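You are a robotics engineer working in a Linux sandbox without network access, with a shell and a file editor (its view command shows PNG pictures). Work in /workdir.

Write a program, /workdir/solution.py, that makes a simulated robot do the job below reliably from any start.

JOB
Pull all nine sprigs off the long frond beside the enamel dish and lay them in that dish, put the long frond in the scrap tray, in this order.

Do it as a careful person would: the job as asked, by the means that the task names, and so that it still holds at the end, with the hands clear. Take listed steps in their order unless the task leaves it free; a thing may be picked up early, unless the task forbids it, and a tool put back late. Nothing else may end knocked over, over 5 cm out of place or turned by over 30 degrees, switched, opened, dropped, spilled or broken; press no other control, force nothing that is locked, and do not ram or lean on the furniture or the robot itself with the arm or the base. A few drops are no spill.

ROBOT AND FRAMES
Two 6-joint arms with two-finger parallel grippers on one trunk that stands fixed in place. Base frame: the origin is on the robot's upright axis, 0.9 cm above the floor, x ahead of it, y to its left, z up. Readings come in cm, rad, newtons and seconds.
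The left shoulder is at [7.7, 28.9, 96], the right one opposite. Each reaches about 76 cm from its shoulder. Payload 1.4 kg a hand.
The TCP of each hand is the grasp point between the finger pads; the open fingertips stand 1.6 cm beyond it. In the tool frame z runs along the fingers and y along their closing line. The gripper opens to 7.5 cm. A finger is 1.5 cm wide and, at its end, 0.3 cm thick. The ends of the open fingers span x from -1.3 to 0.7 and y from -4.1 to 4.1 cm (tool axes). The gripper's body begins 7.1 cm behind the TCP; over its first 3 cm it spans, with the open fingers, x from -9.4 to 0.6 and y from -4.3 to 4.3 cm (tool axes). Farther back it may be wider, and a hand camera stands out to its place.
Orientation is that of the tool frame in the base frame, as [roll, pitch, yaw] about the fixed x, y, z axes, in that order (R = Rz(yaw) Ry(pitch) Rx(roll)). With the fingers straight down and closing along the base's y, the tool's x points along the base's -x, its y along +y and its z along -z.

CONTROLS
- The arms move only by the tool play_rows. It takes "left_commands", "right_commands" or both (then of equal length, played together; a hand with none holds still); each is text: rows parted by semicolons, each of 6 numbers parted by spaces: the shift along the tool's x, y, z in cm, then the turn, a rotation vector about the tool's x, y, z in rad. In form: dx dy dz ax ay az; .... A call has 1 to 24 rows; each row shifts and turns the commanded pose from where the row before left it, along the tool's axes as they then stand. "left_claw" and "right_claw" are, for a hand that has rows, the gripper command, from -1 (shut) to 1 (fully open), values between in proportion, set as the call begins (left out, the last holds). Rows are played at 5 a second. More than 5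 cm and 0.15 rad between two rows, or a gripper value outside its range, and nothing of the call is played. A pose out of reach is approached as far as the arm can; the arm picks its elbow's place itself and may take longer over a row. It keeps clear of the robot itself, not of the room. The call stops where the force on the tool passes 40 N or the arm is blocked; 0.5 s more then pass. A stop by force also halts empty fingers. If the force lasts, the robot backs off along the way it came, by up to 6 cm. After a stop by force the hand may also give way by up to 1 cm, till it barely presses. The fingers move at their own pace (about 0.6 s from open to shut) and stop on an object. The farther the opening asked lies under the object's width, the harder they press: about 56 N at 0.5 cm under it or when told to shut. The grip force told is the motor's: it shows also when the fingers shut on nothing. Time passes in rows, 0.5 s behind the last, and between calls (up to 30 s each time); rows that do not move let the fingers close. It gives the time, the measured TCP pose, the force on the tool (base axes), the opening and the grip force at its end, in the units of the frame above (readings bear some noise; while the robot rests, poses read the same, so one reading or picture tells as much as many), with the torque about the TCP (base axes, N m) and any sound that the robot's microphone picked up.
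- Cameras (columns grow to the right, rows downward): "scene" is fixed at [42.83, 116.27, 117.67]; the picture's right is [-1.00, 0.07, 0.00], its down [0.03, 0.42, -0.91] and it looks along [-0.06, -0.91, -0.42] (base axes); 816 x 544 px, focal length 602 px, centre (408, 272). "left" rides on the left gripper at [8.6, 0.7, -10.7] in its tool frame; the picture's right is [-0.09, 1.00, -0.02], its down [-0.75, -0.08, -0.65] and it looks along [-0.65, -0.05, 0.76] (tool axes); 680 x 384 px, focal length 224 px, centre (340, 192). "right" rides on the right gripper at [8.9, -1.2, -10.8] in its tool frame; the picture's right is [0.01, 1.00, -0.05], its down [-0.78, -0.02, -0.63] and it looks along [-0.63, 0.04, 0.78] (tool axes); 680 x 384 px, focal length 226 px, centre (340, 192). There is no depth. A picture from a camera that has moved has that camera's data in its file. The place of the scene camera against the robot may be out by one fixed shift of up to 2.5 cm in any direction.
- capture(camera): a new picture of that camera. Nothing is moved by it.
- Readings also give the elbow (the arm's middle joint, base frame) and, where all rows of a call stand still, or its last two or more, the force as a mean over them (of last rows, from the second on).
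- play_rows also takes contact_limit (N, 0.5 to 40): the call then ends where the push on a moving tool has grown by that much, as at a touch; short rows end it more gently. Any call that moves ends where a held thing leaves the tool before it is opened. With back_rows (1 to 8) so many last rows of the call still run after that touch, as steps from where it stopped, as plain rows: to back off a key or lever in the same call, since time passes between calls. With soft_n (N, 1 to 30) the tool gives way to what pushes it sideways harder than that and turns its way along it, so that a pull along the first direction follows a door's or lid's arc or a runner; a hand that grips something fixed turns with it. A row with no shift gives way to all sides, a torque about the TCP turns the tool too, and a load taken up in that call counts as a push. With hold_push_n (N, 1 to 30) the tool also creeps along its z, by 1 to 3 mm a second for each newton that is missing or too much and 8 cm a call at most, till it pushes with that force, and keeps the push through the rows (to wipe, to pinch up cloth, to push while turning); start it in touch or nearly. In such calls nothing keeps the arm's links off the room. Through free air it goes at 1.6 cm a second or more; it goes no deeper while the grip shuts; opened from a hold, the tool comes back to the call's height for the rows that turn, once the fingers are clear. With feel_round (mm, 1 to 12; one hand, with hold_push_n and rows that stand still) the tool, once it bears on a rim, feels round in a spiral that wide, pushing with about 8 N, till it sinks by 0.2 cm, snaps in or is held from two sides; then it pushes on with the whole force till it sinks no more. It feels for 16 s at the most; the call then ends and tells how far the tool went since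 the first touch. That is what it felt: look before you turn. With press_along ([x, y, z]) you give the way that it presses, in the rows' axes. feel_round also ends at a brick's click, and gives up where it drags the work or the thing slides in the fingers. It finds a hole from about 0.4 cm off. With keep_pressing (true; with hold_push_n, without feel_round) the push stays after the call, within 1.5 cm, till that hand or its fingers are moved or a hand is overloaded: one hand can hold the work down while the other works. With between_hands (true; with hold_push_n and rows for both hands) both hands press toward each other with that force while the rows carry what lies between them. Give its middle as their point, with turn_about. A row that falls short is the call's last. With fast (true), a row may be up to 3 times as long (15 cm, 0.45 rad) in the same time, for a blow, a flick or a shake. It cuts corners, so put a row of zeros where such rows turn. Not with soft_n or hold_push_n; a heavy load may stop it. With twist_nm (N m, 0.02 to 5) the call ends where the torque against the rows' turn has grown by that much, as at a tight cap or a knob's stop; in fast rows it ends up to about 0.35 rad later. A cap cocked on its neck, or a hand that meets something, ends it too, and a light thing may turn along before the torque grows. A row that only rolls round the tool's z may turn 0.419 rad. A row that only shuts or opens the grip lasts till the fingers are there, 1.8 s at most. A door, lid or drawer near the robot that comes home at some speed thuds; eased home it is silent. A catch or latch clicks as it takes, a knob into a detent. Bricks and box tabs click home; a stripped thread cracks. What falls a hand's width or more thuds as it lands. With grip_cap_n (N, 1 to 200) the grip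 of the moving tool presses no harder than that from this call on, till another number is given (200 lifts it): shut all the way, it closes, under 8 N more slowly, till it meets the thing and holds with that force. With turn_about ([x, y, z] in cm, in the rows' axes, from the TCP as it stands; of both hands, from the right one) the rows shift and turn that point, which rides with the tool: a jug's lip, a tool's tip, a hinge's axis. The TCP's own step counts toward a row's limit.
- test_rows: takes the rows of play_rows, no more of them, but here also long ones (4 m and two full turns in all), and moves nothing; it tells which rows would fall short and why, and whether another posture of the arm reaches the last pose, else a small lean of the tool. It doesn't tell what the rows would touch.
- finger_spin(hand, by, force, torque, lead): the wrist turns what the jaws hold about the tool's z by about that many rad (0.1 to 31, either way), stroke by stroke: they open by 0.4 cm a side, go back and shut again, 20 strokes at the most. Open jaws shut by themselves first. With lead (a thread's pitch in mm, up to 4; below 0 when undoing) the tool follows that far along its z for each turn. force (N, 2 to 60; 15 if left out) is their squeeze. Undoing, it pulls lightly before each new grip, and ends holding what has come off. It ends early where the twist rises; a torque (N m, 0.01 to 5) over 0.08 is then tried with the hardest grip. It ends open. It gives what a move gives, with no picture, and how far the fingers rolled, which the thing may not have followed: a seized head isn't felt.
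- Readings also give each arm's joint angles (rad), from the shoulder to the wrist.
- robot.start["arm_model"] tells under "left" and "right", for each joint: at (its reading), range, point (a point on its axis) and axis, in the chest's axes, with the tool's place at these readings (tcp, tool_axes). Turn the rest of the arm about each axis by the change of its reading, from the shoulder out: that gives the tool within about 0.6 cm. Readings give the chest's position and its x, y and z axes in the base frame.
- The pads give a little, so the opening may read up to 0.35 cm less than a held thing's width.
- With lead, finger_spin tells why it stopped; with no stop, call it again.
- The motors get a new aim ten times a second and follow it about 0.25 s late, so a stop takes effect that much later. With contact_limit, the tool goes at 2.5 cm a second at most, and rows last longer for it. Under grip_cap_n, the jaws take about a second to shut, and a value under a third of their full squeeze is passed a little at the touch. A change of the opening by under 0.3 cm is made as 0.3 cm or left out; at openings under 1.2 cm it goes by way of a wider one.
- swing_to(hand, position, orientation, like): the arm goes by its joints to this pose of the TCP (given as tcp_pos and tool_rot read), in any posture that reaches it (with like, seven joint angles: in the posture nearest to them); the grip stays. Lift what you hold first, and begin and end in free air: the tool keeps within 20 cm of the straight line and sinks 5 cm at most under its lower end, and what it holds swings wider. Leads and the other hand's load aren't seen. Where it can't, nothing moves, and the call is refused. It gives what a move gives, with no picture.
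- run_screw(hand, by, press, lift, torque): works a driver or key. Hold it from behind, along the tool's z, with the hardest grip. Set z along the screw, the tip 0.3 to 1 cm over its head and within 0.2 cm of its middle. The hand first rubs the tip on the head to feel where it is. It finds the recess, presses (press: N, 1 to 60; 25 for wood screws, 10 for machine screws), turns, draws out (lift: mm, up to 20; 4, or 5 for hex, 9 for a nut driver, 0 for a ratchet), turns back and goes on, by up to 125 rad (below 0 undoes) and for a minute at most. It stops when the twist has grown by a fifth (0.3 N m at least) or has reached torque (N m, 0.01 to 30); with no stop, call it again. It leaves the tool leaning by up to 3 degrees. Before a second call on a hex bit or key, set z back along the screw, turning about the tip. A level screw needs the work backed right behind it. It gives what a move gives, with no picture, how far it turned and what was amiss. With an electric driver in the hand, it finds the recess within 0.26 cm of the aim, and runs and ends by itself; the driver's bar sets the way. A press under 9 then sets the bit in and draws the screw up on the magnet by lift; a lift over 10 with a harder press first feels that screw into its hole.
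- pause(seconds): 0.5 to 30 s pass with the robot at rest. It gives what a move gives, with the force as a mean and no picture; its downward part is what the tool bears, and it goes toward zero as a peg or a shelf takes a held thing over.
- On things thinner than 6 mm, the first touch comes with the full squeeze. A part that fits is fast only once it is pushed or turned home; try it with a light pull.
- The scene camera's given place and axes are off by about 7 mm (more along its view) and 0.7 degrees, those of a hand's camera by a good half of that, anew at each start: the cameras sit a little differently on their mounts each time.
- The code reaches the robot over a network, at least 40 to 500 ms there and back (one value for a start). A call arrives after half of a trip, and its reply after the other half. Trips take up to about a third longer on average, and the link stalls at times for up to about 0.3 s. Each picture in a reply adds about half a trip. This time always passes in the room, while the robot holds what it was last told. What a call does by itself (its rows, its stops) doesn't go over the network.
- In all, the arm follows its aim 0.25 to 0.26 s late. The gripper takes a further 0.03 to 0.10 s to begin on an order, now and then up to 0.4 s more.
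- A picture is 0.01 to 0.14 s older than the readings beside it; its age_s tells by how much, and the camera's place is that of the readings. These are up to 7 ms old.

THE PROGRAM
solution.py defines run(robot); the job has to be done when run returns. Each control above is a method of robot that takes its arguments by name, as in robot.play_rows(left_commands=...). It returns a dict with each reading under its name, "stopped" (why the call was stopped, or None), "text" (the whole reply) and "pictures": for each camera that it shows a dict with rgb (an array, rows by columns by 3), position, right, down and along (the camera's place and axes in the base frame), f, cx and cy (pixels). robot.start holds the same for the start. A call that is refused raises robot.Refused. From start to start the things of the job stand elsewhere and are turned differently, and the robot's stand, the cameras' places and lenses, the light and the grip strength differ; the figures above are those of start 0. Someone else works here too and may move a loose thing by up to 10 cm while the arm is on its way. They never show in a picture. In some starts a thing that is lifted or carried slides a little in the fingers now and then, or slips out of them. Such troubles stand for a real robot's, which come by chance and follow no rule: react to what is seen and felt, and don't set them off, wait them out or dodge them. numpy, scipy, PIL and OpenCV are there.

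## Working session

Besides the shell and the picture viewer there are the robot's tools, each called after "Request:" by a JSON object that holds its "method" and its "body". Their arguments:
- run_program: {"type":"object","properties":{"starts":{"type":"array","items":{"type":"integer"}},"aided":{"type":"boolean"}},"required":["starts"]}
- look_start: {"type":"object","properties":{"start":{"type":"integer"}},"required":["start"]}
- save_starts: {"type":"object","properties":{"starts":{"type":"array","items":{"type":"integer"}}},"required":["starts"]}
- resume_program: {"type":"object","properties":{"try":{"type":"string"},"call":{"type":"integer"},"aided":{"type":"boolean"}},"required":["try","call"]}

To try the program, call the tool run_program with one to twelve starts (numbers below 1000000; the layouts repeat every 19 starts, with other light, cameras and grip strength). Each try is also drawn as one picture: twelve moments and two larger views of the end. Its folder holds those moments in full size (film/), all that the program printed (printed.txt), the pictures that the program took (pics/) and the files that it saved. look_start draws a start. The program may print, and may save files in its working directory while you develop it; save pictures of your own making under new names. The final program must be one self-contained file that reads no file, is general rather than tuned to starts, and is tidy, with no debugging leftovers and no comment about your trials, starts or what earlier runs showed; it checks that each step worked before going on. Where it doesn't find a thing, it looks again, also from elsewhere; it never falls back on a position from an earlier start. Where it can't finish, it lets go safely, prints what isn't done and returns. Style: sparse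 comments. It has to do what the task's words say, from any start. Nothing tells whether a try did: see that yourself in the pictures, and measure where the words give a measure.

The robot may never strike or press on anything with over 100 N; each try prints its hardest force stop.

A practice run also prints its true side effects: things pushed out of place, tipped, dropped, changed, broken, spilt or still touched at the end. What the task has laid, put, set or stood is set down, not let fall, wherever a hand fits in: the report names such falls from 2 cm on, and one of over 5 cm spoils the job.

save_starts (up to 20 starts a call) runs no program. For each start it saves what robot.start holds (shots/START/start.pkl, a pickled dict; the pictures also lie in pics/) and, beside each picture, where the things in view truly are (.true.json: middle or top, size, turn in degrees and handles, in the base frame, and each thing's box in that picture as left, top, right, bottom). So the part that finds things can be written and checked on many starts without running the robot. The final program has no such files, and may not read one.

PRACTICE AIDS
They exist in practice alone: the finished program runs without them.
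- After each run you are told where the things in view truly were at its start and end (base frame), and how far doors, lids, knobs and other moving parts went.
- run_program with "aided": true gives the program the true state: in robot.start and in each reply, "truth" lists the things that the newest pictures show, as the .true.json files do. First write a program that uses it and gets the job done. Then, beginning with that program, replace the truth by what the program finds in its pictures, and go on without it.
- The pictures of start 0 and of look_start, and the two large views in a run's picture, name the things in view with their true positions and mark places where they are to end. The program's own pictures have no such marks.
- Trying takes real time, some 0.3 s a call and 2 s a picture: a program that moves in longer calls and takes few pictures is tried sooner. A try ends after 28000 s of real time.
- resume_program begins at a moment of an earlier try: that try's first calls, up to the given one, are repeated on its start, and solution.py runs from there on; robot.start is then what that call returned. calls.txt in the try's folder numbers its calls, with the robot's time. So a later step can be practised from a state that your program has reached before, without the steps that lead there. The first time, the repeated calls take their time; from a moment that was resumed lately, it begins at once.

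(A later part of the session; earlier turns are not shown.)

```bash
cd /workdir; cat parts/p1* parts/p2*
```

```text
"""Pull the sprigs off the frond, lay them in the enamel dish, put the stem in the scrap tray.

The right hand learns the frond's shape from several pictures and holds it by its butt just
over the dish. The left hand lines up on one sprig after another by its own camera, pulls it
off and lays it down; then it takes the bare stem over. Lengths are in cm, angles in rad.
"""
import contextlib
import itertools

import cv2
import numpy as np
from scipy import ndimage
from scipy.optimize import least_squares
from scipy.spatial.transform import Rotation

UP = np.array([0.0, 0.0, 1.0])
FINGERS_DOWN = np.diag([-1.0, 1.0, -1.0])
FULL_OPENING = 7.5
# Places in the tool frame.
FINGERTIP, FINGER_POINT = np.array([0.0, 0.0, 1.6]), np.array([0.7, 0.0, 1.6])
PAD, CAMERA, MOTOR = np.array([-0.4, 0.0, -0.2]), np.array([8.8, 0.0, -10.8]), np.array([-10.0, 0.0, -16.0])


class Setback(Exception):
    """A step did not work out."""


# ---------------------------------------------------------------- geometry

def unit(v):
    v = np.asarray(v, float)
    return v / (np.linalg.norm(v, axis=-1, keepdims=True) + 1e-12)


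def dot(a, b):
    return (a * b).sum(-1)


def wrap(angle):
    return (angle + np.pi) % (2 * np.pi) - np.pi


def heading(angle):
    return np.array([np.cos(angle), np.sin(angle), 0.0])


def rot(vector):
    return cv2.Rodrigues(np.array(vector, float))[0]


def rotvec(matrix):
    return Rotation.from_matrix(matrix).as_rotvec()


def lifted(xy, z=0.0):
    xy = np.asarray(xy, float)
    return np.concatenate([xy, np.full(xy.shape[:-1] + (1,), z)], -1)


def convex(xy):
    return cv2.convexHull(np.float32(xy))[:, 0].astype(float)


def plane_grid(x_range, y_range, per_cm, z=0.0):
    x, y = np.meshgrid(np.arange(*x_range, 1 / per_cm), np.arange(*y_range, 1 / per_cm))
    return np.dstack([x, y, np.full_like(x, z)])


def blur(image, sigma):
    return cv2.GaussianBlur(np.float32(image), (0, 0), sigma)


def disc(radius):
    return cv2.getStructuringElement(cv2.MORPH_ELLIPSE, (2 * int(round(radius)) + 1,) * 2)


def softened(residuals, scale):
    return residuals / np.sqrt(1 + (residuals / scale) ** 2)


class Pose:
    def __init__(self, p=(0.0, 0.0, 0.0), R=np.eye(3)):
        self.p, self.R = np.array(p, float), np.array(R, float)

    @staticmethod
    def level(p, yaw):
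        return Pose(p, rot(yaw * UP))

    def __call__(self, points):
        return np.asarray(points, float) @ self.R.T + self.p

    def __matmul__(self, other):
        return Pose(self(other.p), self.R @ other.R)

    @property
    def inverse(self):
        return Pose(-self.p @ self.R, self.R.T)

    @property
    def yaw(self):
        return np.arctan2(self.R[1, 0], self.R[0, 0])

    def shifted(self, by):
        return Pose(self.p + by, self.R)

    def turned(self, vector, about):
        turn = rot(vector)
        return Pose(about + turn @ (self.p - about), turn @ self.R)


def hand_at(spot, yaw, lean=0.0, side_lean=0.0, part=FINGERTIP):
    """Tool pose with a part of the hand at a spot and the camera looking toward yaw."""
    R = rot(yaw * UP) @ rot([side_lean, 0, 0]) @ rot([0, -lean, 0]) @ FINGERS_DOWN
    return Pose(spot - R @ part, R)


def squared(tool):
    """The tool rolled about its pads so that both fingers are at one height."""
    across = tool.R[:, 1]
    return tool.turned(np.cross(across, unit(across * [1, 1, 0])), tool(PAD))


def finger_points(tool, opening):
    return tool(FINGER_POINT + np.outer([-0.5, 0.5], [0, opening, 0]))


def hovering(tool, z):
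    return tool.shifted((z - tool(FINGER_POINT)[2]) * UP)


def hand_yaw(tool):
    return np.arctan2(-tool.R[1, 0] - tool.R[0, 1], tool.R[1, 1] - tool.R[0, 0])


def hand_path(start, goal, step, turn):
    """Poses along a straight line; the hand turns by way of facing ahead, as its wrist needs."""
    yaws = hand_yaw(start), hand_yaw(goal)
    first, last = (rot(-yaw * UP) @ pose.R for yaw, pose in zip(yaws, (start, goal)))
    tilt = rotvec(first.T @ last)
    angle = np.linalg.norm(first @ tilt + (yaws[1] - yaws[0]) * UP)
    count = int(np.ceil(max(np.linalg.norm(goal.p - start.p) / step, angle / turn, 1)))
    return [Pose(start.p + part * (goal.p - start.p), rot(yaw * UP) @ first @ rot(part * tilt))
            for part, yaw in zip(np.linspace(0, 1, count + 1), np.linspace(*yaws, count + 1))]


class HandShape:
    """Boxes in the tool frame round the fingers, body, wrist and camera."""

    BEHIND_FINGERS = slice(2, None)

    def __init__(self, opening):
        half = opening / 2
        boxes = np.array([
            [-3.0, 0.7, half + 0.9, -1.2, 1.0], [-6.0, 0.7, min(half + 2.0, 4.8), -4.0, -1.2],
            [-8.5, 0.7, min(half + 3.0, 4.8), -7.1, -4.0], [-9.5, 0.7, 4.6, -10.2, -7.1],
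            [-8.0, -0.8, 3.6, -15.0, -10.2], [-10.0, 1.2, 5.6, -28.0, -15.0],
            [7.0, 10.6, 2.6, -12.6, -9.0], [0.0, 7.0, 1.2, -12.5, -10.0]])
        self.low = np.c_[boxes[:, 0], -boxes[:, 2], boxes[:, 3]]
        self.high = np.c_[boxes[:, 1], boxes[:, 2], boxes[:, 4]]
        parts = np.array(list(itertools.product((0, 0.5, 1), repeat=3)))
        self.points = (self.low[:, None] + parts * (self.high - self.low)[:, None]).reshape(-1, 3)

    def distance(self, tool, points, boxes=slice(None)):
        local = tool.inverse(points)[:, None]
        outside = np.maximum(self.low[boxes] - local, local - self.high[boxes])
        inside = np.minimum(outside.max(-1), 0)
        return (np.linalg.norm(np.maximum(outside, 0), axis=-1) + inside).min()


class Chain:
    """Closed-form inverse kinematics of one arm."""

    LEAST_ELBOW = 0.70

    def __init__(self, start, side):
        model = start["arm_model"][side]
        chest = Pose(start["chest position"], np.array(start["chest axes"]).T)
        limits = np.array(model["range"], float)
        free = limits[:, 1] > limits[:, 0]
        self.low, self.high = limits[free].T.copy()
        self.low[2] = self.LEAST_ELBOW
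        points = chest(model["point"])[free]
        axes = (np.array(model["axis"], float) @ chest.R.T)[free]
        tool = chest @ Pose(model["tcp"], np.array(model["tool_axes"]).T)
        wrist = points[5] + axes[5] * dot(points[4] - points[5], axes[5])
        self.base = np.r_[points[0, :2], points[1, 2]]
        self.offset = np.linalg.norm(points[1] - self.base)
        self.links = np.linalg.norm(np.diff(np.vstack([points[1:4], wrist]), axis=0), axis=1)
        self.wrist = tool.inverse(wrist)
        _, _, pitch, _, sway = self.wrist_frame(tool.p, tool.R)
        self.signs = np.sign(dot(axes, np.array([UP, pitch, pitch, pitch, sway, -tool.R[:, 2]])))
        self.zero = 0.0
        self.zero = np.array(model["at"], float)[free] - self.joints(tool.p, tool.R)

    def wrist_frame(self, p, R):
        wrist = p + R @ self.wrist - self.base
        radial = unit(wrist * [1, 1, 0])
        pitch = np.cross(UP, radial)
        link = unit(R[..., 2] - pitch * dot(R[..., 2], pitch)[..., None])
        return wrist, radial, pitch, link, np.cross(link, pitch)

    def joints(self, p, R):
        wrist, radial, pitch, link, sway = self.wrist_frame(p, R)
        upper, fore, last = self.links
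        end = wrist - last * link
        out, up = dot(end, radial) - self.offset, end[..., 2]
        cosine = (out ** 2 + up ** 2 - upper ** 2 - fore ** 2) / (2 * upper * fore)
        elbow = np.arccos(np.clip(cosine, -1, 1)) - np.maximum(cosine - 1, 0)
        shoulder = np.arctan2(out, up) - np.arctan2(fore * np.sin(elbow), upper + fore * np.cos(elbow))
        return self.zero + self.signs * np.stack([
            np.arctan2(radial[..., 1], radial[..., 0]), shoulder, elbow,
            np.pi - np.arctan2(dot(link, radial), -link[..., 2]) - shoulder - elbow,
            np.arcsin(np.clip(dot(R[..., 2], pitch), -1, 1)),
            np.arctan2(-dot(sway, R[..., 1]), -dot(sway, R[..., 0]))], -1)

    def slack(self, p, R):
        """Angle left to the nearest joint limit or to the robot's chest; below zero the pose is out of reach."""
        q, camera, motor = self.joints(p, R), p + R @ CAMERA - self.base, p + R @ MOTOR - self.base
        off_chest = np.minimum(np.maximum(camera[..., 0] - 12, camera[..., 2] + 8.5), motor[..., 0] - 12) / 12
        return np.minimum(np.minimum(q - self.low, self.high - q).min(-1), off_chest)

    def drawn_in(self, pose):
        """The pose itself, or the nearest one toward the shoulder that is within reach."""
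        spots = pose.p + np.outer(np.arange(0, 16, 0.2), unit((self.base - pose.p) * [1, 1, 0]))
        return Pose(spots[(self.slack(spots, pose.R) > 0).argmax()], pose.R)

    def wrist_motor(self, p, R):
        """The end of the motor that sticks out from the wrist, away from the robot."""
        wrist, _, _, _, sway = self.wrist_frame(p, R)
        return self.base + wrist + 10 * sway

    def wrist_axes(self, tool):
        _, _, pitch, _, sway = self.wrist_frame(tool.p, tool.R)
        return np.array([pitch, sway, tool.R[:, 2]])


# ---------------------------------------------------------------- robot

MOST_ROWS = 24
MOST_PUSH = 8
SLACK_GRIP, SPRIG_GRIP, SURE_GRIP = 0.35, 0.65, 1.25
FIRST_STEM_GRIP, STEM_GRIP, UNCAPPED = 7, 45, 200
NARROWEST_SPRIG = 2.8


def stated_camera(picture):
    axes = np.array([picture[name] for name in ("right", "down", "along")], float).T
    return Pose(picture["position"], Rotation.from_matrix(axes).as_matrix())


class View:
    """One picture with its camera, and colour measures balanced on the grey gripper."""

    def __init__(self, picture, camera, tool, opening, wrist_axes):
        self.picture, self.camera, self.tool = picture, camera, tool
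        self.opening, self.wrist_axes = opening, wrist_axes
        self.f = float(picture["f"])
        self.centre = np.array([picture["cx"], picture["cy"]], float) - 0.5
        self.rgb = np.asarray(picture["rgb"])  #dbg
        logs = np.log(blur(picture["rgb"], 0.6) + 8)
        self.light = logs @ np.float32([0.4, 0.4, 0.2])
        body = plane_grid((-8.6, -7.4), (-2.5, 2.5), 4, 0.3).reshape(-1, 3)
        finger = plane_grid((-5.5, -3), (0.7, 1.5), 5, 0.6).reshape(-1, 3) + [0, opening / 2, 0]
        gripper = np.vstack([body, finger, finger * [1, -1, 1]])[None, :, ::-1]
        grey = np.nanmedian(self.sample(logs, tool(gripper))[0], 0)
        logs -= grey
        self.green = logs @ np.float32([-0.75, 1, -0.25])
        self.blue = logs @ np.float32([-0.6, -0.4, 1])
        self.leaf = np.clip((self.green - 0.08) / 0.26, 0, 1)
        ridge = cv2.morphologyEx(blur(self.green, 0.8), cv2.MORPH_TOPHAT, disc(9))
        self.stalk = np.clip((ridge - 0.04) / 0.08, 0, 1) * (cv2.dilate(self.green, disc(2)) < 0.29)
        self.clutter = np.zeros(self.leaf.shape, bool)
        dull = (np.abs(blur(self.green, 1)) < 0.12) & (np.abs(blur(self.blue, 1)) < 0.13)
        self.light -= grey.mean()
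        dull &= self.light < 0.45
        self.near_hand = self.hand_outline()
        self.hidden = cv2.morphologyEx(np.uint8(dull), cv2.MORPH_OPEN, disc(1)) & self.near_hand

    def hand_outline(self):
        mask = np.zeros(self.light.shape, np.uint8)
        half = self.opening / 2
        parts = [list(itertools.product((-9.5, 1.0), (-6, 6), (-11.5, -6.6)))]
        for side in (-1, 1):
            ends = itertools.product((-1.6, 1.1), (side * (half - 0.5), side * (half + 0.9)), (2.1,))
            roots = itertools.product((-9.5, 1.1), (side * (half - 0.5), side * (half + 4)), (-7.1,))
            parts.append(list(ends) + list(roots))
        for corners in parts:
            cv2.fillConvexPoly(mask, np.int32(convex(self.pixels(self.tool(corners)))), 1)
        return mask

    def count_as_hand(self, points, radius):
        for (column, row), depth in zip(self.pixels(points), self.camera.inverse(points)[:, 2]):
            if depth > 2:
                cv2.circle(self.near_hand, (int(column), int(row)), int(self.f * radius / depth), 1, cv2.FILLED)

    def pixels(self, points):
        local = self.camera.inverse(points)
        return self.centre + self.f * local[..., :2] / np.maximum(local[..., 2:], 0.05)

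    def rays(self, pixels):
        return unit(lifted((pixels - self.centre) / self.f, 1.0) @ self.camera.R.T)

    def sample(self, image, points):
        """The image at a grid of points in the room; nan outside the picture."""
        return cv2.remap(np.float32(image), np.float32(self.pixels(points)), None,
                         cv2.INTER_LINEAR, borderValue=(np.nan,) * 4)

    def unhidden(self, image, margin=1):
        return np.where(cv2.dilate(self.hidden, disc(margin)) > 0, np.nan, image)

    def uncluttered(self, image, margin=1):
        return np.where(self.clutter, np.nan, self.unhidden(image, margin))


class Arm:
    """Moves one arm in poses that allow for the measured skew of its wrist."""

    def __init__(self, robot, side):
        self.robot, self.side, self.other = robot, side, None
        self.chain = Chain(robot.start, side)
        self.skew = np.zeros(3)
        self.camera_shift = np.zeros(3)
        self.opening, self.last_full = FULL_OPENING, None
        self.pops = self.brushes = 0
        self.read(robot.start)
        self.command = self.reading
        self.mount = self.reading.inverse @ stated_camera(robot.start["pictures"][side])

    def read(self, reply):
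        angles = reply[self.side + "_tool_rot"]
        self.reading = Pose(reply[self.side + "_tcp_pos"], Rotation.from_euler("xyz", angles).as_matrix())
        if not self.empty:
            self.last_full = self.pose
        self.opening = float(reply[self.side + "_gripper_width"])
        self.squeeze = float(reply[self.side + "_gripper_force"])
        self.force = np.array(reply[self.side + "_contact_force"], float)
        self.pops += sum(line.count("pop") for line in reply["text"].splitlines() if line.startswith("heard:"))

    def skewed(self, pose, way=1):
        return pose.turned(way * self.skew @ self.chain.wrist_axes(pose), pose.p)

    @property
    def pose(self):
        return self.skewed(self.reading)

    @property
    def empty(self):
        return self.opening < 0.1

    @property
    def pushing(self):
        return np.linalg.norm(self.force) > MOST_PUSH

    @property
    def aim(self):
        return self.skewed(self.command)

    def slack(self, pose):
        pose = self.skewed(pose, -1)
        return float(self.chain.slack(pose.p, pose.R))

    def bearing(self, spot):
        return np.arctan2(spot[1] - self.chain.base[1], spot[0] - self.chain.base[0])

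    def play(self, rows, **options):
        text = "; ".join(" ".join(f"{value:.5f}" for value in row) for row in rows)
        reply = self.robot.play_rows(**{self.side + "_commands": text}, **options)
        self.read(reply)
        self.other.read(reply)
        for row in rows:
            self.command = self.command @ Pose(row[:3], rot(row[3:]))
        if "out of reach" in reply["text"] and not self.pushing:
            note("     SHORT", [line for line in reply["text"].splitlines() if "out of reach" in line][0][55:])  #dbg
            self.command = self.reading
        brushed = "leant on" in reply["text"]
        self.brushes += brushed
        if reply["stopped"]:
            note("     SHORT", reply["stopped"])  #dbg
            self.command, self.other.command = self.reading, self.other.reading
            raise Setback(reply["stopped"])
        if brushed:
            raise Setback(f"the {self.side} arm brushed against something")

    def move(self, pose, speed=16.0, via=()):
        path = [self.command]
        for goal in (*via, pose):
            for waypoint in hand_path(path[-1], self.skewed(goal, -1), speed / 5, min(0.13, 0.012 * speed))[1:]:
                path += hand_path(path[-1], self.chain.drawn_in(waypoint), 4.5, 0.145)[1:]
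        rows = [np.r_[(b.p - a.p) @ a.R, rotvec(a.R.T @ b.R)] for a, b in itertools.pairwise(path)]
        for first in range(0, len(rows), MOST_ROWS):
            self.play(rows[first:first + MOST_ROWS])
        if np.linalg.norm(self.reading.p - self.command.p) > 1.4: note("     SHORT", self.side, self.reading.p - self.command.p, self.slack(pose))  #dbg

    def shift(self, by, speed=6.0):
        self.move(self.aim.shifted(by), speed)

    def settle(self, pose, speed=6.0, within=0.12, tries=3):
        """Go to a pose and work off the lag that the joints' friction leaves."""
        if np.linalg.norm(pose.p - self.pose.p) > 1.5:
            self.move(pose.shifted(0.25 * UP * (pose.p[2] > self.pose.p[2] - 1)), speed)
        for attempt in range(tries):
            miss = pose.p - self.pose.p
            turn = np.linalg.norm(rotvec(self.aim.R.T @ pose.R))
            if self.pushing or (np.abs(miss).max() < within and turn < 0.015):
                break
            lead = np.clip(self.aim.p + miss * (0.8 if attempt > 1 else 1) - pose.p, -2, 2)
            self.move(pose.shifted(lead), speed)
        if self.pushing:
            self.move(Pose(self.pose.p + unit(self.force), self.aim.R), speed)
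            raise Setback(f"the {self.side} hand met something")

    def touch_down(self, deepest):
        """Sink in small steps till the hand stops following, then take the push off."""
        held_up = 0
        while self.command.p[2] > deepest - 1.2 and held_up < 2 and not self.pushing:
            before = self.reading.p[2]
            self.shift(-0.25 * UP)
            stuck = before - self.reading.p[2] < 0.07 and self.reading.p[2] - self.command.p[2] > 0.3
            held_up = held_up + 1 if stuck else 0
        self.shift((self.reading.p[2] - self.command.p[2] - 0.15) * UP)
        note("   touched", held_up == 2, self.reading.p[2] - deepest)  #dbg

    def park(self, height):
        pose = hand_at(lifted(self.chain.base[:2] * [1, 1.3] + [28, 0], height), 0)
        if np.linalg.norm(pose.p - self.pose.p) > 3:
            self.move(pose)

    def claw(self, width):
        return {self.side + "_claw": float(np.clip(2 * width / FULL_OPENING - 1, -1, 1))}

    def open(self, width):
        width = min(width, FULL_OPENING)
        for _ in range(3):
            if abs(self.opening - width) > 0.3:
                self.feel(**self.claw(width))

    def grip(self, force):
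        """Shut the jaws with that force; gives the opening once they have come to rest."""
        self.play([np.zeros(6)] * 4, grip_cap_n=force, **self.claw(0))
        for _ in range(3):
            before = self.opening
            self.play([np.zeros(6)] * 2)
            if abs(self.opening - before) < 0.12:
                break
        return self.opening

    def feel(self, **order):
        """The jaws' force after a row at rest. Jaws that sink into something soft may report having lost it."""
        with contextlib.suppress(Setback):
            self.play([np.zeros(6)], **order)
        return self.squeeze

    def pinch(self, force, widest=FULL_OPENING):
        """Close on a sprig by the smallest steps till it pushes back; a capped grip would overshoot and crush it."""
        width = self.opening
        for _ in range(18):
            if self.opening < NARROWEST_SPRIG:
                break
            if self.opening < widest:
                self.squeeze = np.median([self.feel() for _ in range(5)])
                if self.squeeze > force:
                    return True
            width = min(self.opening - 0.2, width - 0.015)
            self.feel(grip_cap_n=UNCAPPED, **self.claw(width))
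        return False

    def take_sprig(self, width):
        """Pinch a sprig of about that width. A loose hold is taken anew with the steps shifted."""
        pops = self.pops
        self.open(width + 0.72)
        held = self.pinch(SPRIG_GRIP, width - 0.28)
        if held and self.pops == pops and self.squeeze < SURE_GRIP:
            self.open(self.opening + 0.22 + 0.21 * self.squeeze)
            held = self.pinch(SPRIG_GRIP, self.opening - 0.43)
        return held

    def look(self):
        return self.view(self.robot.capture(camera=self.side)["pictures"][self.side])

    def calibrate(self, views):
        """Put the camera's mount right by the fingertips; gives the views anew."""
        shift = fingertip_shift(views)
        if shift is None or np.abs(self.camera_shift + shift).max() > 2:
            raise Setback(f"the {self.side} fingertips weren't made out")
        self.camera_shift = self.camera_shift + shift
        note("   camera shift", self.side, self.camera_shift)  #dbg
        return [self.view(view.picture) for view in views]

    def view(self, picture):
        self.reading = stated_camera(picture) @ self.mount.inverse
        tool = self.pose
        camera = tool @ self.mount.shifted(self.camera_shift)
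        return View(picture, camera, tool, self.opening, self.chain.wrist_axes(tool))

    def viewpoint(self, spot, yaw, height, ahead=0.35):
        """A reachable pose whose camera, that high over a spot, sees it that far off the tool's z."""
        bearing = self.bearing(spot)
        yaw = bearing + np.clip(wrap(yaw - bearing), -1.8, 1.8)
        for lean in np.arange(-0.15, 1.0, 0.05):
            R = rot(lean * heading(bearing - np.pi / 2)) @ rot(yaw * UP) @ FINGERS_DOWN
            ray = R @ [-np.sin(ahead), 0, np.cos(ahead)]
            pose = Pose(spot + ray * height / ray[2] - R @ CAMERA, R)
            if self.slack(pose) > 0.06:
                return pose
        return None

    def look_at(self, spot, yaw, height, ahead=0.35):
        pose = self.viewpoint(np.asarray(spot, float), yaw, height, ahead)
        if pose is not None:
            self.move(pose)
        return self.look()
```

```bash
cd /workdir; cat parts/p3* parts/p4*
```

```text
# ---------------------------------------------------------------- camera calibration, dish and tray

def fingertip_shift(views):
    """How far the camera sits from its stated mount, judged by the wide-open fingertips."""
    view, per_cm = views[0], 40
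    light = np.max([v.light for v in views], 0)
    tips, rays = [], []
    for side in (-1, 1):
        tip = np.array([0.5, side * (view.opening / 2 + 0.13), FINGERTIP[2]])
        grid = tip + plane_grid((-3, 3), (-4, 3), per_cm)[..., [2, 0, 1]]
        patch = np.exp(np.nan_to_num(view.sample(light, view.tool(grid)), nan=1.0))
        across, along, _ = np.moveaxis(plane_grid((-1, 1), (-1.4, 0.5), per_cm), -1, 0)
        wedge = (along < 0) & (np.abs(across - 0.1 * side * along) < 0.15 - 0.25 * along)
        fit = cv2.matchTemplate(np.minimum(patch, 2.2), -blur(wedge, 3), cv2.TM_CCOEFF_NORMED)
        _, score, _, (left, top) = cv2.minMaxLoc(fit)
        window = np.s_[top:top + wedge.shape[0], left:left + wedge.shape[1]]
        level = (np.median(patch[window][wedge]) + np.median(patch[window][along > 0.2])) / 2
        parts, _ = ndimage.label(patch[window] < level)
        finger = grid[window][parts == np.bincount(parts[wedge], minlength=2)[1:].argmax() + 1]
        if score < 0.7 or len(finger) == 0:
            return None
        end = finger[finger[:, 2] > finger[:, 2].max() - 0.15]
        tips.append(tip)
        rays.append(np.r_[end[:, :2].mean(0), end[:, 2].max()])
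    camera = view.tool.inverse(view.camera.p)
    across = [np.eye(3) - np.outer(ray, ray) for ray in unit(rays - camera)]
    return np.linalg.solve(sum(across), sum(a @ tip for a, tip in zip(across, tips))) - camera


def best_placement(image, grid, template, yaws, favour=1.0):
    """Slide and turn template(xy), which is centred on the origin, over an image of a plane grid."""
    step = grid[0, 1, 0] - grid[0, 0, 0]
    half = int(28 / step)
    patch = np.dstack(np.meshgrid(*[step * np.arange(-half, half + 1)] * 2))
    padded = cv2.copyMakeBorder(np.float32(np.nan_to_num(image)), *[half] * 4, cv2.BORDER_CONSTANT)
    best = (-np.inf, None, 0.0)
    for yaw in yaws:
        weights = np.float32(template(patch @ rot(yaw * UP)[:2, :2]))
        _, score, _, (column, row) = cv2.minMaxLoc(favour * cv2.matchTemplate(padded, weights, cv2.TM_CCORR))
        if score > best[0]:
            best = (score, grid[row, column], yaw)
    return best[0], Pose.level(*best[1:])


class Vessel:
    """A shallow rounded box; its frame lies under its middle, with x along its length."""

    floor = 0.4

    def __init__(self, half, corner, height):
        self.half, self.corner, self.height = np.array(half), corner, height
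        self.pose = self.bench = None
        points, normals, inner = [], [], lifted(self.half - corner)
        for quarter in range(4):
            out, along = heading(quarter * np.pi / 2), heading((quarter + 1) * np.pi / 2)
            first, last = (out - along) * inner, (out + along) * inner
            line = np.linspace(first, last, int(np.linalg.norm(last - first) / 0.6))
            bend = [heading((quarter + part) * np.pi / 2) for part in (0.25, 0.5, 0.75)]
            points += list(line) + [last] * len(bend)
            normals += [out] * len(line) + bend
        self.normals = np.array(normals)
        self.edge = np.array(points) + corner * self.normals + height * UP

    def edge_distance(self, xy):
        beyond = np.abs(xy[..., :2]) - self.half + self.corner
        return np.linalg.norm(np.maximum(beyond, 0), axis=-1) + np.minimum(beyond.max(-1), 0) - self.corner

    def find(self, view, heights, x_range=(15, 80), y_range=(-35, 100)):
        """Search a stretch of the bench at the given heights; None if the vessel isn't seen."""
        found = []
        for z in heights:
            grid = plane_grid(x_range, y_range, 2, z)
            found.append(best_placement(self.evidence(view, grid), grid, self.template,
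                                        np.radians(np.arange(10, 171, 4))))
        doubt = (0.05, 3.0) if len(heights) > 1 else (0.025, 1.0)
        fits = (self.fit(view, pose, *doubt) for _, pose in sorted(found, key=lambda item: -item[0]))
        return next((pose for pose in fits if pose), None)

    def follow(self, view):
        """Bring the known pose up to date from a picture; False if the vessel isn't seen."""
        seen = self.fit(view, self.pose) or self.find(view, [self.bench])
        if seen is None or abs(seen.p[2] - self.bench) > 2:
            note("   vessel not seen", type(self).__name__, getattr(self, "last", [])[:3])  #dbg
            return False
        seen = seen.turned(np.cross(seen.R[:, 2], UP), view.tool.p)
        self.pose = Pose.level(seen.p, seen.yaw)
        return True

    def fit(self, view, pose, tilt=0.02, lift=0.7):
        """Draw a pose onto the vessel's edge in a picture; None if too little of the edge agrees."""
        points, normals = self.edge, self.normals
        spread = np.array([3.0, 3.0, lift, tilt, tilt, 0.1])

        def moved(x):
            return pose.turned(x[3:] * spread[3:], view.tool.p).shifted(x[:3] * spread[:3])

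        x = np.zeros(6)
        for search in (2.6, 1.4, 0.7):
            now = moved(x)
            offsets = np.arange(-search, search, 0.04)
            response = self.edge_response(view, now(points[:, None] + offsets[:, None] * normals[:, None]))
            in_view = np.isfinite(response[:, np.abs(offsets) < 0.5]).all(1)
            response = np.nan_to_num(response)
            seen = in_view & (response.max(1) > 1)
            if seen.sum() < 30:
                return None
            near_peak = np.abs(offsets - offsets[response.argmax(1), None]) < 0.4
            weight = np.maximum(response - response.max(1, keepdims=True) / 2, 1e-9) * near_peak
            edge = view.pixels(now(points + (weight @ offsets / weight.sum(1))[:, None] * normals))[seen]
            along = view.pixels(now(points + 0.1 * np.cross(UP, normals))) - view.pixels(now(points))
            across = unit(along[:, ::-1] * [1, -1])[seen]

            def misses(x):
                return dot(view.pixels(moved(x)(points[seen])) - edge, across)

            x = least_squares(lambda x: np.r_[softened(misses(x), 2.5 * search) / 1.5, x], x).x
        agree = np.abs(misses(x)) < 2.0
        sides = np.abs(normals[seen][agree]).sum(0)[:2]
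        self.last = (agree.sum(), in_view.sum(), np.abs(misses(x))[agree].mean().round(2), edge[agree])  #dbg
        return moved(x) if agree.sum() > 0.78 * in_view.sum() and sides.min() > 7 else None


class Dish(Vessel):
    """Known by its blue rim."""

    PER_CM, REACH = 5, 24

    def __init__(self):
        super().__init__((14.35, 9.85), 2.4, 2.9)
        self.grid = plane_grid(*[(-self.REACH, self.REACH)] * 2, self.PER_CM, self.floor + SPRIG_HEIGHT / 2)
        self.leafy = np.zeros(self.grid.shape[:2], bool)
        self.free = np.full(self.leafy.shape, 99.0)

    def take_stock(self, view):
        """Note where leaves lie in the dish."""
        leaf, light = (view.sample(view.unhidden(image), self.pose(self.grid)) for image in (view.leaf, view.light))
        inside = self.edge_distance(self.grid) < -0.8
        darker = light < np.percentile(np.nan_to_num(light[inside]), 90) - 0.15
        self.leafy = np.where(np.isnan(leaf), self.leafy, darker & (leaf > 0.22)) & inside
        covered = cv2.morphologyEx(np.uint8(self.leafy), cv2.MORPH_OPEN, disc(1))
        covered = cv2.morphologyEx(covered, cv2.MORPH_CLOSE, disc(7))
        self.free = np.minimum(cv2.distanceTransform(1 - covered, cv2.DIST_L2, 5) / self.PER_CM, 99)

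    def room(self, points):
        """Distance from points in the dish's frame to the nearest leaf that lies in it."""
        cells = np.round((points[..., :2] + self.REACH) * self.PER_CM)
        cells = np.clip(cells, 0, len(self.free) - 1).astype(int)
        return self.free[cells[..., 1], cells[..., 0]]

    def mark_clutter(self, view):
        rays = view.rays(np.dstack(np.indices(view.leaf.shape)[::-1])) @ self.pose.R
        camera = self.pose.inverse(view.camera.p)
        slopes = rays[..., :2] / np.maximum(-rays[..., 2:], 0.2)
        room = self.room(camera[:2] + slopes * (camera[2] - self.grid[0, 0, 2]))
        view.clutter = room < 0.6 + 0.7 * np.linalg.norm(slopes, axis=-1)

    def rim(self, view):
        ridge = cv2.morphologyEx(view.blue, cv2.MORPH_TOPHAT, disc(9))
        return view.unhidden(np.minimum(ridge / 0.1, (view.blue + 0.2) / 0.1), 3)

    def evidence(self, view, grid):
        bold = cv2.dilate(np.uint8(self.rim(view) > 1.8), disc(1))
        return blur(np.nan_to_num(view.sample(bold, grid + self.height * UP)), 1.5)

    def template(self, xy):
        distance = np.abs(self.edge_distance(xy))
        return (distance < 0.6) - 0.2 * ((distance > 2) & (distance < 4))

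    def edge_response(self, view, lines):
        return view.sample(self.rim(view), lines)


class Tray(Vessel):
    """Known by its dark grey shape on the bench."""

    def __init__(self):
        super().__init__((18.87, 5.87), 1.5, 3.5)

    def evidence(self, view, grid):
        signs = (0.85 - view.light) / 0.4, (view.blue + 0.17) / 0.1, (0.2 - view.green) / 0.1
        grey = np.where(view.near_hand, np.nan, np.clip(signs, 0, 1).prod(0))
        return view.sample(grey, grid + self.height / 2 * UP) - 0.5

    def template(self, xy):
        distance = self.edge_distance(xy)
        return (distance < 0) - 1.2 * ((distance > 1.5) & (distance < 4.5))

    def edge_response(self, view, lines):
        """The first step to the lighter bench or, where the wall's outside shows, the light rim above it."""
        light = view.sample(np.where(view.near_hand, np.nan, np.minimum(view.light, 0.9)), lines)
        lightest_yet = np.maximum(np.fmax.accumulate(light, axis=1), light)
        step = ndimage.gaussian_filter1d(lightest_yet, 3, axis=1, order=1, mode="nearest")
        ridge = light - ndimage.grey_opening(np.nan_to_num(light), (1, 21), mode="nearest")
        facing = dot(unit(view.camera.p - lines.mean(1)), unit(lines[:, -1] - lines[:, 0])) > 0.28
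        return np.where(facing[:, None], 12 * ridge, 90 * step)


def wrist_skew(views, poses):
    """The turn about the wrist's axes that brings sightings of one thing level and together."""
    def misses(x):
        out = [x[:3] / 0.08]
        for view, pose in zip(views, poses):
            pose = pose.turned(x[:3] @ view.wrist_axes, view.tool.p)
            out += [(pose.p - x[3:6]) / 0.3, rotvec(pose.R @ rot(-x[6] * UP)) / 0.012]
        return np.concatenate(out)

    x = least_squares(misses, np.r_[0, 0, 0, poses[-1].p, poses[-1].yaw]).x
    note("   skew", np.degrees(x[:3]), "misses", np.abs(misses(x)).max())  #dbg
    if np.abs(misses(x)).max() > 4:
        raise Setback("the sightings of the dish don't agree")
    return x[:3], Pose.level(x[3:6], x[6])


# ---------------------------------------------------------------- the frond's shape and pose

STEM_LENGTH, STEM_RADIUS, SPRIG_HEIGHT = 33.0, 0.3, 1.8
STEM_MIDDLE, STEM_ENDS = np.array([STEM_LENGTH / 2, 0, STEM_RADIUS]), np.outer([0, STEM_LENGTH], [1, 0, 0])
# Frond frame: from under the butt, x along the stem. Roughly where each sprig joins and has its middle.
SPRIG_ROOTS = np.outer([7.0, 7.0, 14.4, 14.4, 21.9, 21.9, 28.8, 28.8, STEM_LENGTH], [1, 0])
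SPRIG_MIDDLES = np.array([[9.5, -5], [9, 5], [17, -4.5], [16.5, 5], [24.5, -4], [25, 4],
                          [32, -3.5], [32, 3], [38, 0]])
SPRIG_DIRECTIONS = lifted(unit(SPRIG_MIDDLES - SPRIG_ROOTS))
POINTS_PER_CM = 14


def sprig_distances(xy):
    along = SPRIG_DIRECTIONS[:, :2]
    offset = xy[..., None, :] - SPRIG_MIDDLES
    return np.linalg.norm(offset - np.clip(dot(offset, along), -1, 1)[..., None] * along, axis=-1)


def spot_frond(view, near, sprigs, yaw=None):
    """Rough pose of a frond with the given sprigs that lies somewhere round a spot on the bench, or None."""
    middle = np.array([STEM_LENGTH / 2, 0, SPRIG_HEIGHT / 3])

    def contrast(inner, outer):
        return inner / max(inner.sum(), 1) - 1.5 * outer / max(outer.sum(), 1)

    def template(xy):
        xy = xy + middle[:2]
        sprig = sprig_distances(xy)[..., sprigs].min(-1, initial=99)
        stem = np.hypot(xy[..., 0] - np.clip(xy[..., 0], 0, STEM_LENGTH), xy[..., 1])
        return np.dstack([contrast(sprig < 1.9, (sprig > 2.9) & (sprig < 6)), contrast(stem < 0.6, (stem > 1) & (stem < 2))])

    grid = near + plane_grid((-32, 32), (-42, 42), 2.5, middle[2])
    evidence = view.sample(blur(np.dstack([view.leaf, view.stalk]) * ~view.clutter[..., None], 1), grid)
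    favour = 1 / (1 + (np.linalg.norm(grid - near, axis=-1) / 28) ** 4)
    yaws = np.arange(-np.pi, np.pi, 0.05) if yaw is None else yaw + np.arange(-1.2, 1.2, 0.03)
    score, pose = best_placement(evidence, grid, template, yaws, favour)
    note("   spot", score, pose.p, np.degrees(pose.yaw))  #dbg
    return pose @ Pose(-middle) if score > (0.35 if sprigs else 0.13) else None


def follow_features(views, grid):
    """Pixels of the same spots in several views, matched on a plane grid; nan where not seen."""
    textures, leaves, masks = [], [], []
    for view in views:
        light = view.sample(view.unhidden(view.light, 2), grid)
        good = np.isfinite(light) & (unit(view.camera.p - grid)[..., 2] > 0.55)
        light = np.where(np.isfinite(light), light, np.nanmedian(light))
        light -= blur(light, 6)
        textures.append(np.uint8(np.clip(128 + 45 * light / np.sqrt(blur(light ** 2, 8) + 1e-3), 0, 255)))
        leaves.append(blur(np.nan_to_num(view.sample(view.leaf, grid)) * good, 3))
        masks.append(cv2.erode(np.uint8(good), disc(7)))
    flow = dict(winSize=(13, 13), maxLevel=2, flags=cv2.OPTFLOW_USE_INITIAL_FLOW)
    steps = np.array([grid[0, 1], grid[1, 0]]) - grid[0, 0]
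    tracks = []
    for texture, leaf, mask in zip(textures, leaves, masks):
        spots = cv2.goodFeaturesToTrack(texture, 160, 0.05, 8, mask=mask, blockSize=7)
        if spots is None:
            continue
        spots, seen = spots[:, 0], []
        for view, other, other_leaf, other_mask in zip(views, textures, leaves, masks):
            shift = np.float32(cv2.minMaxLoc(cv2.matchTemplate(np.pad(other_leaf, 30), leaf, cv2.TM_CCORR))[3]) - 30
            there, found, error = cv2.calcOpticalFlowPyrLK(texture, other, spots, spots + shift, **flow)
            back = cv2.calcOpticalFlowPyrLK(other, texture, there, there - shift, **flow)[0]
            good = (found[:, 0] > 0) & (error[:, 0] < 22) & (np.linalg.norm(back - spots, axis=1) < 0.5)
            good &= ndimage.map_coordinates(other_mask, there.T[::-1], order=0) > 0
            seen.append(np.where(good[:, None], view.pixels(grid[0, 0] + there @ steps), np.nan))
        tracks += [track for track in np.stack(seen, 1) if np.isfinite(track[:, 0]).sum() >= 3]
    if len(tracks) < 100:
        raise Setback("the pictures of the frond don't match")
    return np.array(tracks)


def adjust_cameras(views, stated, tracks, x):
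    """Bundle adjustment that keeps the cameras near their stated poses; gives the well-fixed points."""
    seen = np.isfinite(tracks[..., 0])

    def triangulate(x):
        for view, camera, own in zip(views, stated, x[3:].reshape(-1, 6)):
            turn = 0.07 * x[:3] @ view.wrist_axes + 0.012 * own[:3]
            view.camera = camera.turned(turn, view.tool.p).shifted(0.3 * own[3:])
        rays = np.stack([view.rays(np.nan_to_num(tracks[:, i])) for i, view in enumerate(views)], 1)
        across = (np.eye(3) - rays[..., None] * rays[..., None, :]) * seen[..., None, None]
        centres = np.einsum("tvij,vj->ti", across, [view.camera.p for view in views])
        points = np.linalg.solve(across.sum(1), centres[..., None])[..., 0]
        return points, np.nan_to_num(np.stack([view.pixels(points) for view in views], 1) - tracks)

    def misses(x, tolerance):
        errors = triangulate(x)[1]
        errors = errors / np.sqrt(1 + (errors ** 2).sum((1, 2), keepdims=True) / tolerance ** 2)
        return np.r_[errors[seen].ravel() / 0.4, x]

    for tolerance in (15, 4, 1.1):
        x = least_squares(misses, x, args=(tolerance,), max_nfev=6).x
    points, errors = triangulate(x)
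    return x, points[np.abs(errors).max((1, 2)) < 0.6]


def consensus(views, images, grid):
    """What most views see at the points of a grid, and how much they disagree."""
    samples = np.array([view.sample(image, grid) for view, image in zip(views, images)])
    steepness = np.float32([unit(view.camera.p - grid)[..., 2] for view in views])
    weights = trust = steepness ** 4 * np.isfinite(samples[..., 0]) + 1e-6
    samples = np.nan_to_num(samples)
    for _ in range(3):
        mean = (samples * trust[..., None]).sum(0) / trust.sum(0)[..., None]
        apart = ((samples - mean) ** 2).sum(-1)
        trust = weights / (apart + 0.02)
    return mean, (weights * apart / (apart + 0.04)).sum(0) / weights.sum(0)


class Frond:
    """The leaves of each sprig as points in the frond's frame, learnt from views of it on the bench."""

    def __init__(self, views, rough):
        stated = [view.camera for view in views]
        x = np.zeros(3 + 6 * len(views))
        for _ in range(2):
            tracks = follow_features(views, rough(plane_grid((-5, 45), (-13, 13), 10, 0.5)))
            x, points = adjust_cameras(views, stated, tracks, x)
        note("   BA", len(tracks), len(points), np.degrees(0.07 * x[:3]), np.abs(x[3:]).max())  #dbg
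        self.skew = 0.07 * x[:3]
        bench = self.bench_plane(views, points, rough)
        images = [np.dstack([view.unhidden(2 * view.green, 2), view.light]) for view in views]
        whole = bench(plane_grid((-3, 43), (-11, 11), 4))
        for view, image in zip(views, images):
            image -= np.nanmedian(view.sample(image, whole)[view.sample(view.unhidden(view.leaf), whole) < 0.1], 0)
        self.pose = self.stem_line(views, images, bench)
        self.sweep(views, images)
        cloud = self.cloud(range(len(SPRIG_ROOTS)))
        note("   learnt likeness", np.array([likeness(*compare(view, self.pose, *cloud, 0.1)[2:]) for view in views]))  #dbg
        if min(likeness(*compare(view, self.pose, *cloud, 0.1)[2:]) for view in views) < 0.75:
            raise Setback("the frond moved while it was looked at")

    @staticmethod
    def bench_plane(views, points, rough):
        leafy = np.nanmedian([view.sample(cv2.dilate(view.leaf, disc(4)), points[None])[0] for view in views], 0)
        local = rough.inverse(points[leafy < 0.2]) - [20, 0, 0]
        if len(local) < 10:
            raise Setback("the bench under the frond wasn't made out")

        def misses(k):
            return np.r_[softened((local[:, 2] - local[:, :2] @ k[:2] - k[2]) / 0.1, 1.5), k[:2] / 0.02]

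        plane = least_squares(misses, [0, 0, np.median(local[:, 2])]).x
        note("   plane", np.degrees(plane[:2]), plane[2], len(local), np.median(np.abs(misses(plane))))  #dbg
        return rough @ Pose().turned([plane[1], -plane[0], 0], np.array([20, 0, 0])).shifted(plane[2] * UP)

    @staticmethod
    def stem_line(views, images, bench):
        grid = plane_grid((-6, 30), (-3, 3), 20, STEM_RADIUS)
        colour = consensus(views, images, bench(grid))[0]
        pale_green = np.clip(colour[..., 0], 0, 0.3) * np.clip(2 + colour[..., 1] / 0.25, 0, 1)
        ridge = blur(pale_green, 2)
        ridge -= (np.roll(ridge, 10, 0) + np.roll(ridge, -10, 0)) / 2
        along, columns = grid[0, :, 0], np.arange(grid.shape[1])
        lines = np.array([np.linspace(*ends, len(along)).round().astype(int)
                          for ends in itertools.product(range(len(grid)), repeat=2)])
        rows = lines[ridge[lines, columns].sum(1).argmax()]
        profile = ridge[rows, columns][along < 6]
        end = np.cumsum(profile - np.median(profile[-50:]) / 2).argmin()
        butt, ahead = grid[rows[end], end], grid[rows[-1], -1] - grid[rows[0], 0]
        note("   stem", butt, ridge[rows, columns].mean(), np.median(profile[-50:]))  #dbg
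        return bench @ Pose.level(butt - STEM_RADIUS * UP, np.arctan2(ahead[1], ahead[0]))

    def sweep(self, views, images):
        """Give each spot of the frond the height at which the views agree best on its colour."""
        grid = plane_grid((3, 43), (-11, 11), POINTS_PER_CM)
        least = np.full(grid.shape[:2], np.inf)
        green = np.zeros_like(least)
        for height in np.arange(0, 2.4, 0.12):
            colour, discord = consensus(views, images, self.pose(lifted(grid[..., :2], height)))
            discord = blur(discord, POINTS_PER_CM / 4) + blur(discord, 1) / 4
            better = discord < least
            least[better], green[better], grid[better, 2] = discord[better], colour[better, 0], height
        on_stem = (np.abs(grid[..., 1]) < 0.45) & (grid[..., 0] < STEM_LENGTH)
        leafy = np.uint8(green > np.where(on_stem, 0.8, 0.55) * np.percentile(green, 95))
        leafy = cv2.morphologyEx(leafy, cv2.MORPH_OPEN, disc(2)) > 0
        self.debug = grid, green, leafy  #dbg
        points, patch = grid[leafy], ndimage.label(leafy)[0][leafy]
        distance = sprig_distances(points[:, :2])
        votes = np.zeros((patch.max() + 1, len(SPRIG_ROOTS)))
        np.add.at(votes, (patch, distance.argmin(1)), 1)
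        owner = np.where(votes[patch] > 0.25 * votes[patch].max(1, keepdims=True), distance, np.inf).argmin(1)
        self.leaves = [points[(owner == i) & (distance[:, i] < 4.3)] for i in range(len(SPRIG_ROOTS))]
        if min(len(leaves) for leaves in self.leaves) < 3 * POINTS_PER_CM ** 2:
            raise Setback("not every sprig was seen")
        self.hulls = [convex(np.vstack([leaves[:, :2], root])) for leaves, root in zip(self.leaves, SPRIG_ROOTS)]

    def cloud(self, sprigs):
        """Points on the stem and the given sprigs, the area that each stands for, and which are leaf."""
        along, around = np.meshgrid(np.arange(0, STEM_LENGTH, 0.1), np.linspace(0, 2 * np.pi, 12, endpoint=False))
        radius = STEM_RADIUS * (1 - 0.55 * along / STEM_LENGTH)
        stem = np.dstack([along, radius * np.cos(around), STEM_RADIUS + radius * np.sin(around)]).reshape(-1, 3)
        points = np.vstack([stem] + [self.leaves[i] for i in sprigs])
        areas = np.full(len(points), POINTS_PER_CM ** -2.0)
        areas[:len(stem)] = 0.2 * radius.ravel() / len(around)
        return points, areas, np.arange(len(points)) >= len(stem)

    def outline(self, sprigs):
        """Points along the top of the stem and round the top of the given sprigs."""
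        stem = lifted(np.outer(np.arange(0, STEM_LENGTH, 0.2), [1, 0]), 2 * STEM_RADIUS)
        return np.vstack([stem] + [polygon_points(self.hulls[i]) + SPRIG_HEIGHT * UP for i in sprigs])

    def track(self, view, pose, sprigs, about, spread):
        """Refine a pose until the drawn frond covers the pictured one; also tells how well it does.

        spread is the doubt about the pose: shifts along and turns about the frond's axes at a point.
        """
        self.last = [np.zeros(6)]  #dbg
        if not sprigs:
            return track_stem(view, pose, about, spread)
        cloud, x = self.cloud(sprigs), np.zeros(6)
        for softness in np.geomspace(1.3, 0.1, 16):
            now = pose @ Pose().turned(x[3:], about).shifted(x[:3])
            where, slope, drawn, seen, share = compare(view, now, *cloud, softness)
            change = -np.c_[slope, np.cross(where - about, slope)]
            weight = 80 * share / ((0.25 * drawn.max(initial=0.01)) ** 2 + (seen - drawn) ** 2)
            x += np.linalg.solve(np.diag(spread ** -2) + change.T * weight @ change,
                                 change.T * weight @ (seen - drawn) - x / spread ** 2)
        self.last = [x]  #dbg
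        return pose @ Pose().turned(x[3:], about).shifted(x[:3]), likeness(drawn, seen, share)

    def leafiness(self, view, pose):
        """How leafy each sprig's place looks; nan where it is mostly hidden or seen too flatly."""
        image = np.where(view.clutter | view.near_hand, np.nan, view.leaf)
        values = np.full(len(self.leaves), np.nan)
        for sprig, leaves in enumerate(map(pose, self.leaves)):
            seen = view.sample(image, leaves[None])
            if np.isfinite(seen).mean() > 0.4 and unit(view.camera.p - leaves.mean(0))[2] > 0.55:
                values[sprig] = np.nanmean(seen)
        return values


def track_stem(view, pose, about, spread):
    """As Frond.track, for the bare stem: the picture is searched for its line, and that line for its ends."""
    image = view.uncluttered(view.stalk, 2)
    camera = pose.inverse(view.camera.p)
    along, offsets = np.arange(-6, STEM_LENGTH + 6, 0.2), np.arange(-6, 6, 0.08)
    axis = lifted(np.outer(along, [1, 0]), STEM_RADIUS)
    normal = unit(np.cross([1, 0, 0], camera - axis[0]))
    grid = axis + offsets[:, None, None] * normal
    stalk = view.sample(image, pose(grid))
    signs = ndimage.gaussian_filter1d(np.nan_to_num(stalk - 0.3), 1.2, axis=0)
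    on_stem, columns = np.abs(along - STEM_LENGTH / 2) < STEM_LENGTH / 2, np.arange(len(along))
    weight = on_stem / np.linalg.norm(axis - camera, axis=1)

    ends = np.indices((len(offsets),) * 2).reshape(2, -1).T
    sway = np.c_[[normal] * 2, np.cross(axis[[0, -1]] - about, normal)] * spread
    surprise = dot(offsets[ends] @ np.linalg.inv(sway @ sway.T + 0.3 * np.eye(2)), offsets[ends])
    lines = np.linspace(*ends.T, len(along), axis=1).round().astype(np.int16)
    rows = lines[(signs[lines, columns] @ weight / weight.sum() - 0.003 * surprise).argmax()]
    line, profile = grid[rows, columns], stalk[rows, columns]
    seen = np.isfinite(profile)
    found = np.flatnonzero(on_stem & (profile > 0.3))
    if len(found) < 25:
        return pose, 0.0
    plane = unit(np.cross(line[0] - camera, line[-1] - camera))
    marks = [(axis[i], plane / 0.05) for i in found[[0, -1]]]
    for end, way in ((0, -1), (STEM_LENGTH, 1)):
        i = (way * np.cumsum(signs[rows, columns]) - 0.1 * (along - end) ** 2).argmax()
        if seen[max(i - 6, 0):i + 7].all() and abs(along[i] - end) < 4 < abs(about[0] - end):
            marks.append(([end, 0, STEM_RADIUS], np.cross(plane, unit(line[i] - camera)) / 0.3))

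    def moved(x):
        return Pose().turned(x[3:] * spread[3:], about).shifted(x[:3] * spread[:3])

    points, normals = map(np.array, zip(*marks))
    x = least_squares(lambda x: np.r_[dot(moved(x)(points) - camera, normals), x], np.zeros(6)).x
    note("    stem", x * spread, along[found[[0, -1]]], [m[0][0] for m in marks[2:]])  #dbg
    return pose @ moved(x), np.average(profile[seen] > 0.3, weights=weight[seen])


def polygon_points(corners, step=0.1):
    sides = [np.linspace(a, b, int(np.linalg.norm(b - a) / step) + 1, endpoint=False)
             for a, b in zip(corners, np.roll(corners, -1, 0))]
    return lifted(np.vstack(sides))


def likeness(drawn, seen, share):
    return share @ (drawn * seen) / np.sqrt((share @ drawn ** 2) * (share @ seen ** 2) + 1e-4)


def compare(view, pose, points, areas, is_leaf, softness):
    """Draw a cloud as the view would show it, and blur drawing and picture by softness (cm).

    For pixels near the drawing: their place and the drawing's slope in the cloud's frame,
    both values, and the share that each should have in a fit.
    """
    image, tones = view.leaf, np.where(is_leaf, 1, 0.35)
    camera = pose.inverse @ view.camera
    depth = camera.inverse(points)[:, 2]
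    pixels = np.round(view.pixels(pose(points))).astype(int)
    inside = (pixels >= 0).all(1) & (pixels < image.shape[::-1]).all(1) & (depth > 3)
    if not inside.any():
        return np.zeros((0, 3)), np.zeros((0, 3)), np.zeros(0), np.zeros(0), np.zeros(0)
    covers = areas * (view.f / depth) ** 2 * np.where(is_leaf, np.abs(camera.p - points)[:, 2] / depth + 0.1, 1)
    cover, toned, deep = (
        blur(np.bincount(pixels[inside] @ [1, image.shape[1]], (covers * value)[inside], image.size)
             .reshape(image.shape), 0.7) for value in (1, tones, depth))
    drawn = toned / np.maximum(cover, 1)
    clear = np.isfinite(view.uncluttered(image, 2))
    sigma = np.clip(softness * view.f / np.percentile(depth[inside], 20), 1, 20)
    every = np.s_[::int(sigma), ::int(sigma)]
    slope = blur(np.dstack(np.gradient(drawn)[::-1]) * clear[..., None], sigma)[every]
    drawn, seen, cover, deep = np.moveaxis(
        blur(np.dstack([drawn, np.where(clear, image, drawn), cover, deep]), sigma)[every], -1, 0)
    near = (cover > 0.01 * cover.max()) & clear[every]
    rays = (np.argwhere(near)[:, ::-1] * int(sigma) - view.centre) / view.f
    local = lifted(rays, 1.0) * (deep[near] / cover[near])[:, None]
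    slope = np.c_[slope[near], -dot(slope[near], rays)] * view.f / local[:, 2:]
    share = np.linalg.norm(local, axis=1) ** -2
    share /= share.sum() + 1e-3
    # Far leaves look faint in a blurred picture.
    gain = np.clip(share @ drawn[near] / (share @ seen[near] + 1e-6), 1, 3)
    return camera(local), slope @ camera.R.T, drawn[near], gain * seen[near], share
```

```bash
cd /workdir; cp -r parts old/v12; cat dev/build.py; cat dev/m.sh; python3 dev/build.py final; wc -l solution.py; awk 'length>120 {print FILENAME": "FNR": "length}' solution.py | wc -l;  awk 'length>120 {print FNR": "length": "$0}' solution.py; grep -n "over_tip" parts/p6*; python3 -m pyflakes solution.py 2>&1 | head
```

```text
import sys, glob, re
mode = sys.argv[1] if len(sys.argv) > 1 else 'dev'
src = "".join(open(f).read().rstrip('\n') + "\n\n\n" for f in sorted(glob.glob('/workdir/parts/p*.py'))).rstrip('\n') + "\n"
if mode == 'final':
    src = "".join(l for l in src.splitlines(True) if not l.rstrip().endswith('#dbg'))
else:
    for f in sys.argv[2:]: src += "\n" + open(f).read()
    src += open('/workdir/dev/wrap.py').read()
compile(src, 'solution.py', 'exec')
open('/workdir/solution.py', 'w').write(src)
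print(len(src.splitlines()), 'lines')
cd /workdir
(python3 dev/mock.py $1 0 1 2 3 4 5 6 7 8 9 > /tmp/m1 2>&1 &  python3 dev/mock.py $1 10 11 12 13 14 15 16 17 18 > /tmp/m2 2>&1; wait); cat /tmp/m1 /tmp/m2 | sed 's/pluck.frond-left:1.1[0-9]*//; s/learn_frond.bowl right:[-0-9.]*//' | cut -c1-230 | head -${H:-45}
1854 lines
1854 solution.py
8
747: 125:         return np.dstack([contrast(sprig < 1.9, (sprig > 2.9) & (sprig < 6)), contrast(stem < 0.6, (stem > 1) & (stem < 2))])
1041: 121:         return np.linalg.norm(self.tips - other.tips) < 2 and np.abs(self.tool.R[:, 0] - other.tool.R[:, 0]).max() < 0.12
1066: 123:     for i, lean, side_lean, back in itertools.product(np.flatnonzero(costs < costs.min() + 2.5), leans, side_leans, backs):
1348: 122:             if self.tray.pose and self.tray.follow(arm.look_at(self.tray.pose.p, self.tray.pose.yaw - np.pi / 2, height)):
1501: 127:         options = [(cost, arm, grasp) for cost, arm, grasp in options if arm.slack((pose @ grasp.tool).shifted(2 * UP)) > 0.03]
1546: 124:         return self.site.plan_meeting(self.holder, self.placing, self.seat, grasps, self.frond.outline(self.attached), pull)
1607: 121:             return self.hand_over(air_grasps([min(bare + more, STEM_LENGTH - 1.5) for more in (0, 3, 6, 9)], (0.3, 0.5)))
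1631: 123:         pulls = [(arm, none, roll), (arm, UP, none), (arm, none, -1.6 * roll), (arm, tipward - UP / 2, 0.6 * roll + swing),
285:        over_tip = None
287:            over_tip = arm.viewpoint(pose([STEM_LENGTH, 0, 0]), hand_yaw(tool), 23)
296:        if over_tip:
299:            arm.move(over_tip, via=[over_tip.shifted(4 * pose.R[:, 0])])
python3.13: No module named pyflakes
```

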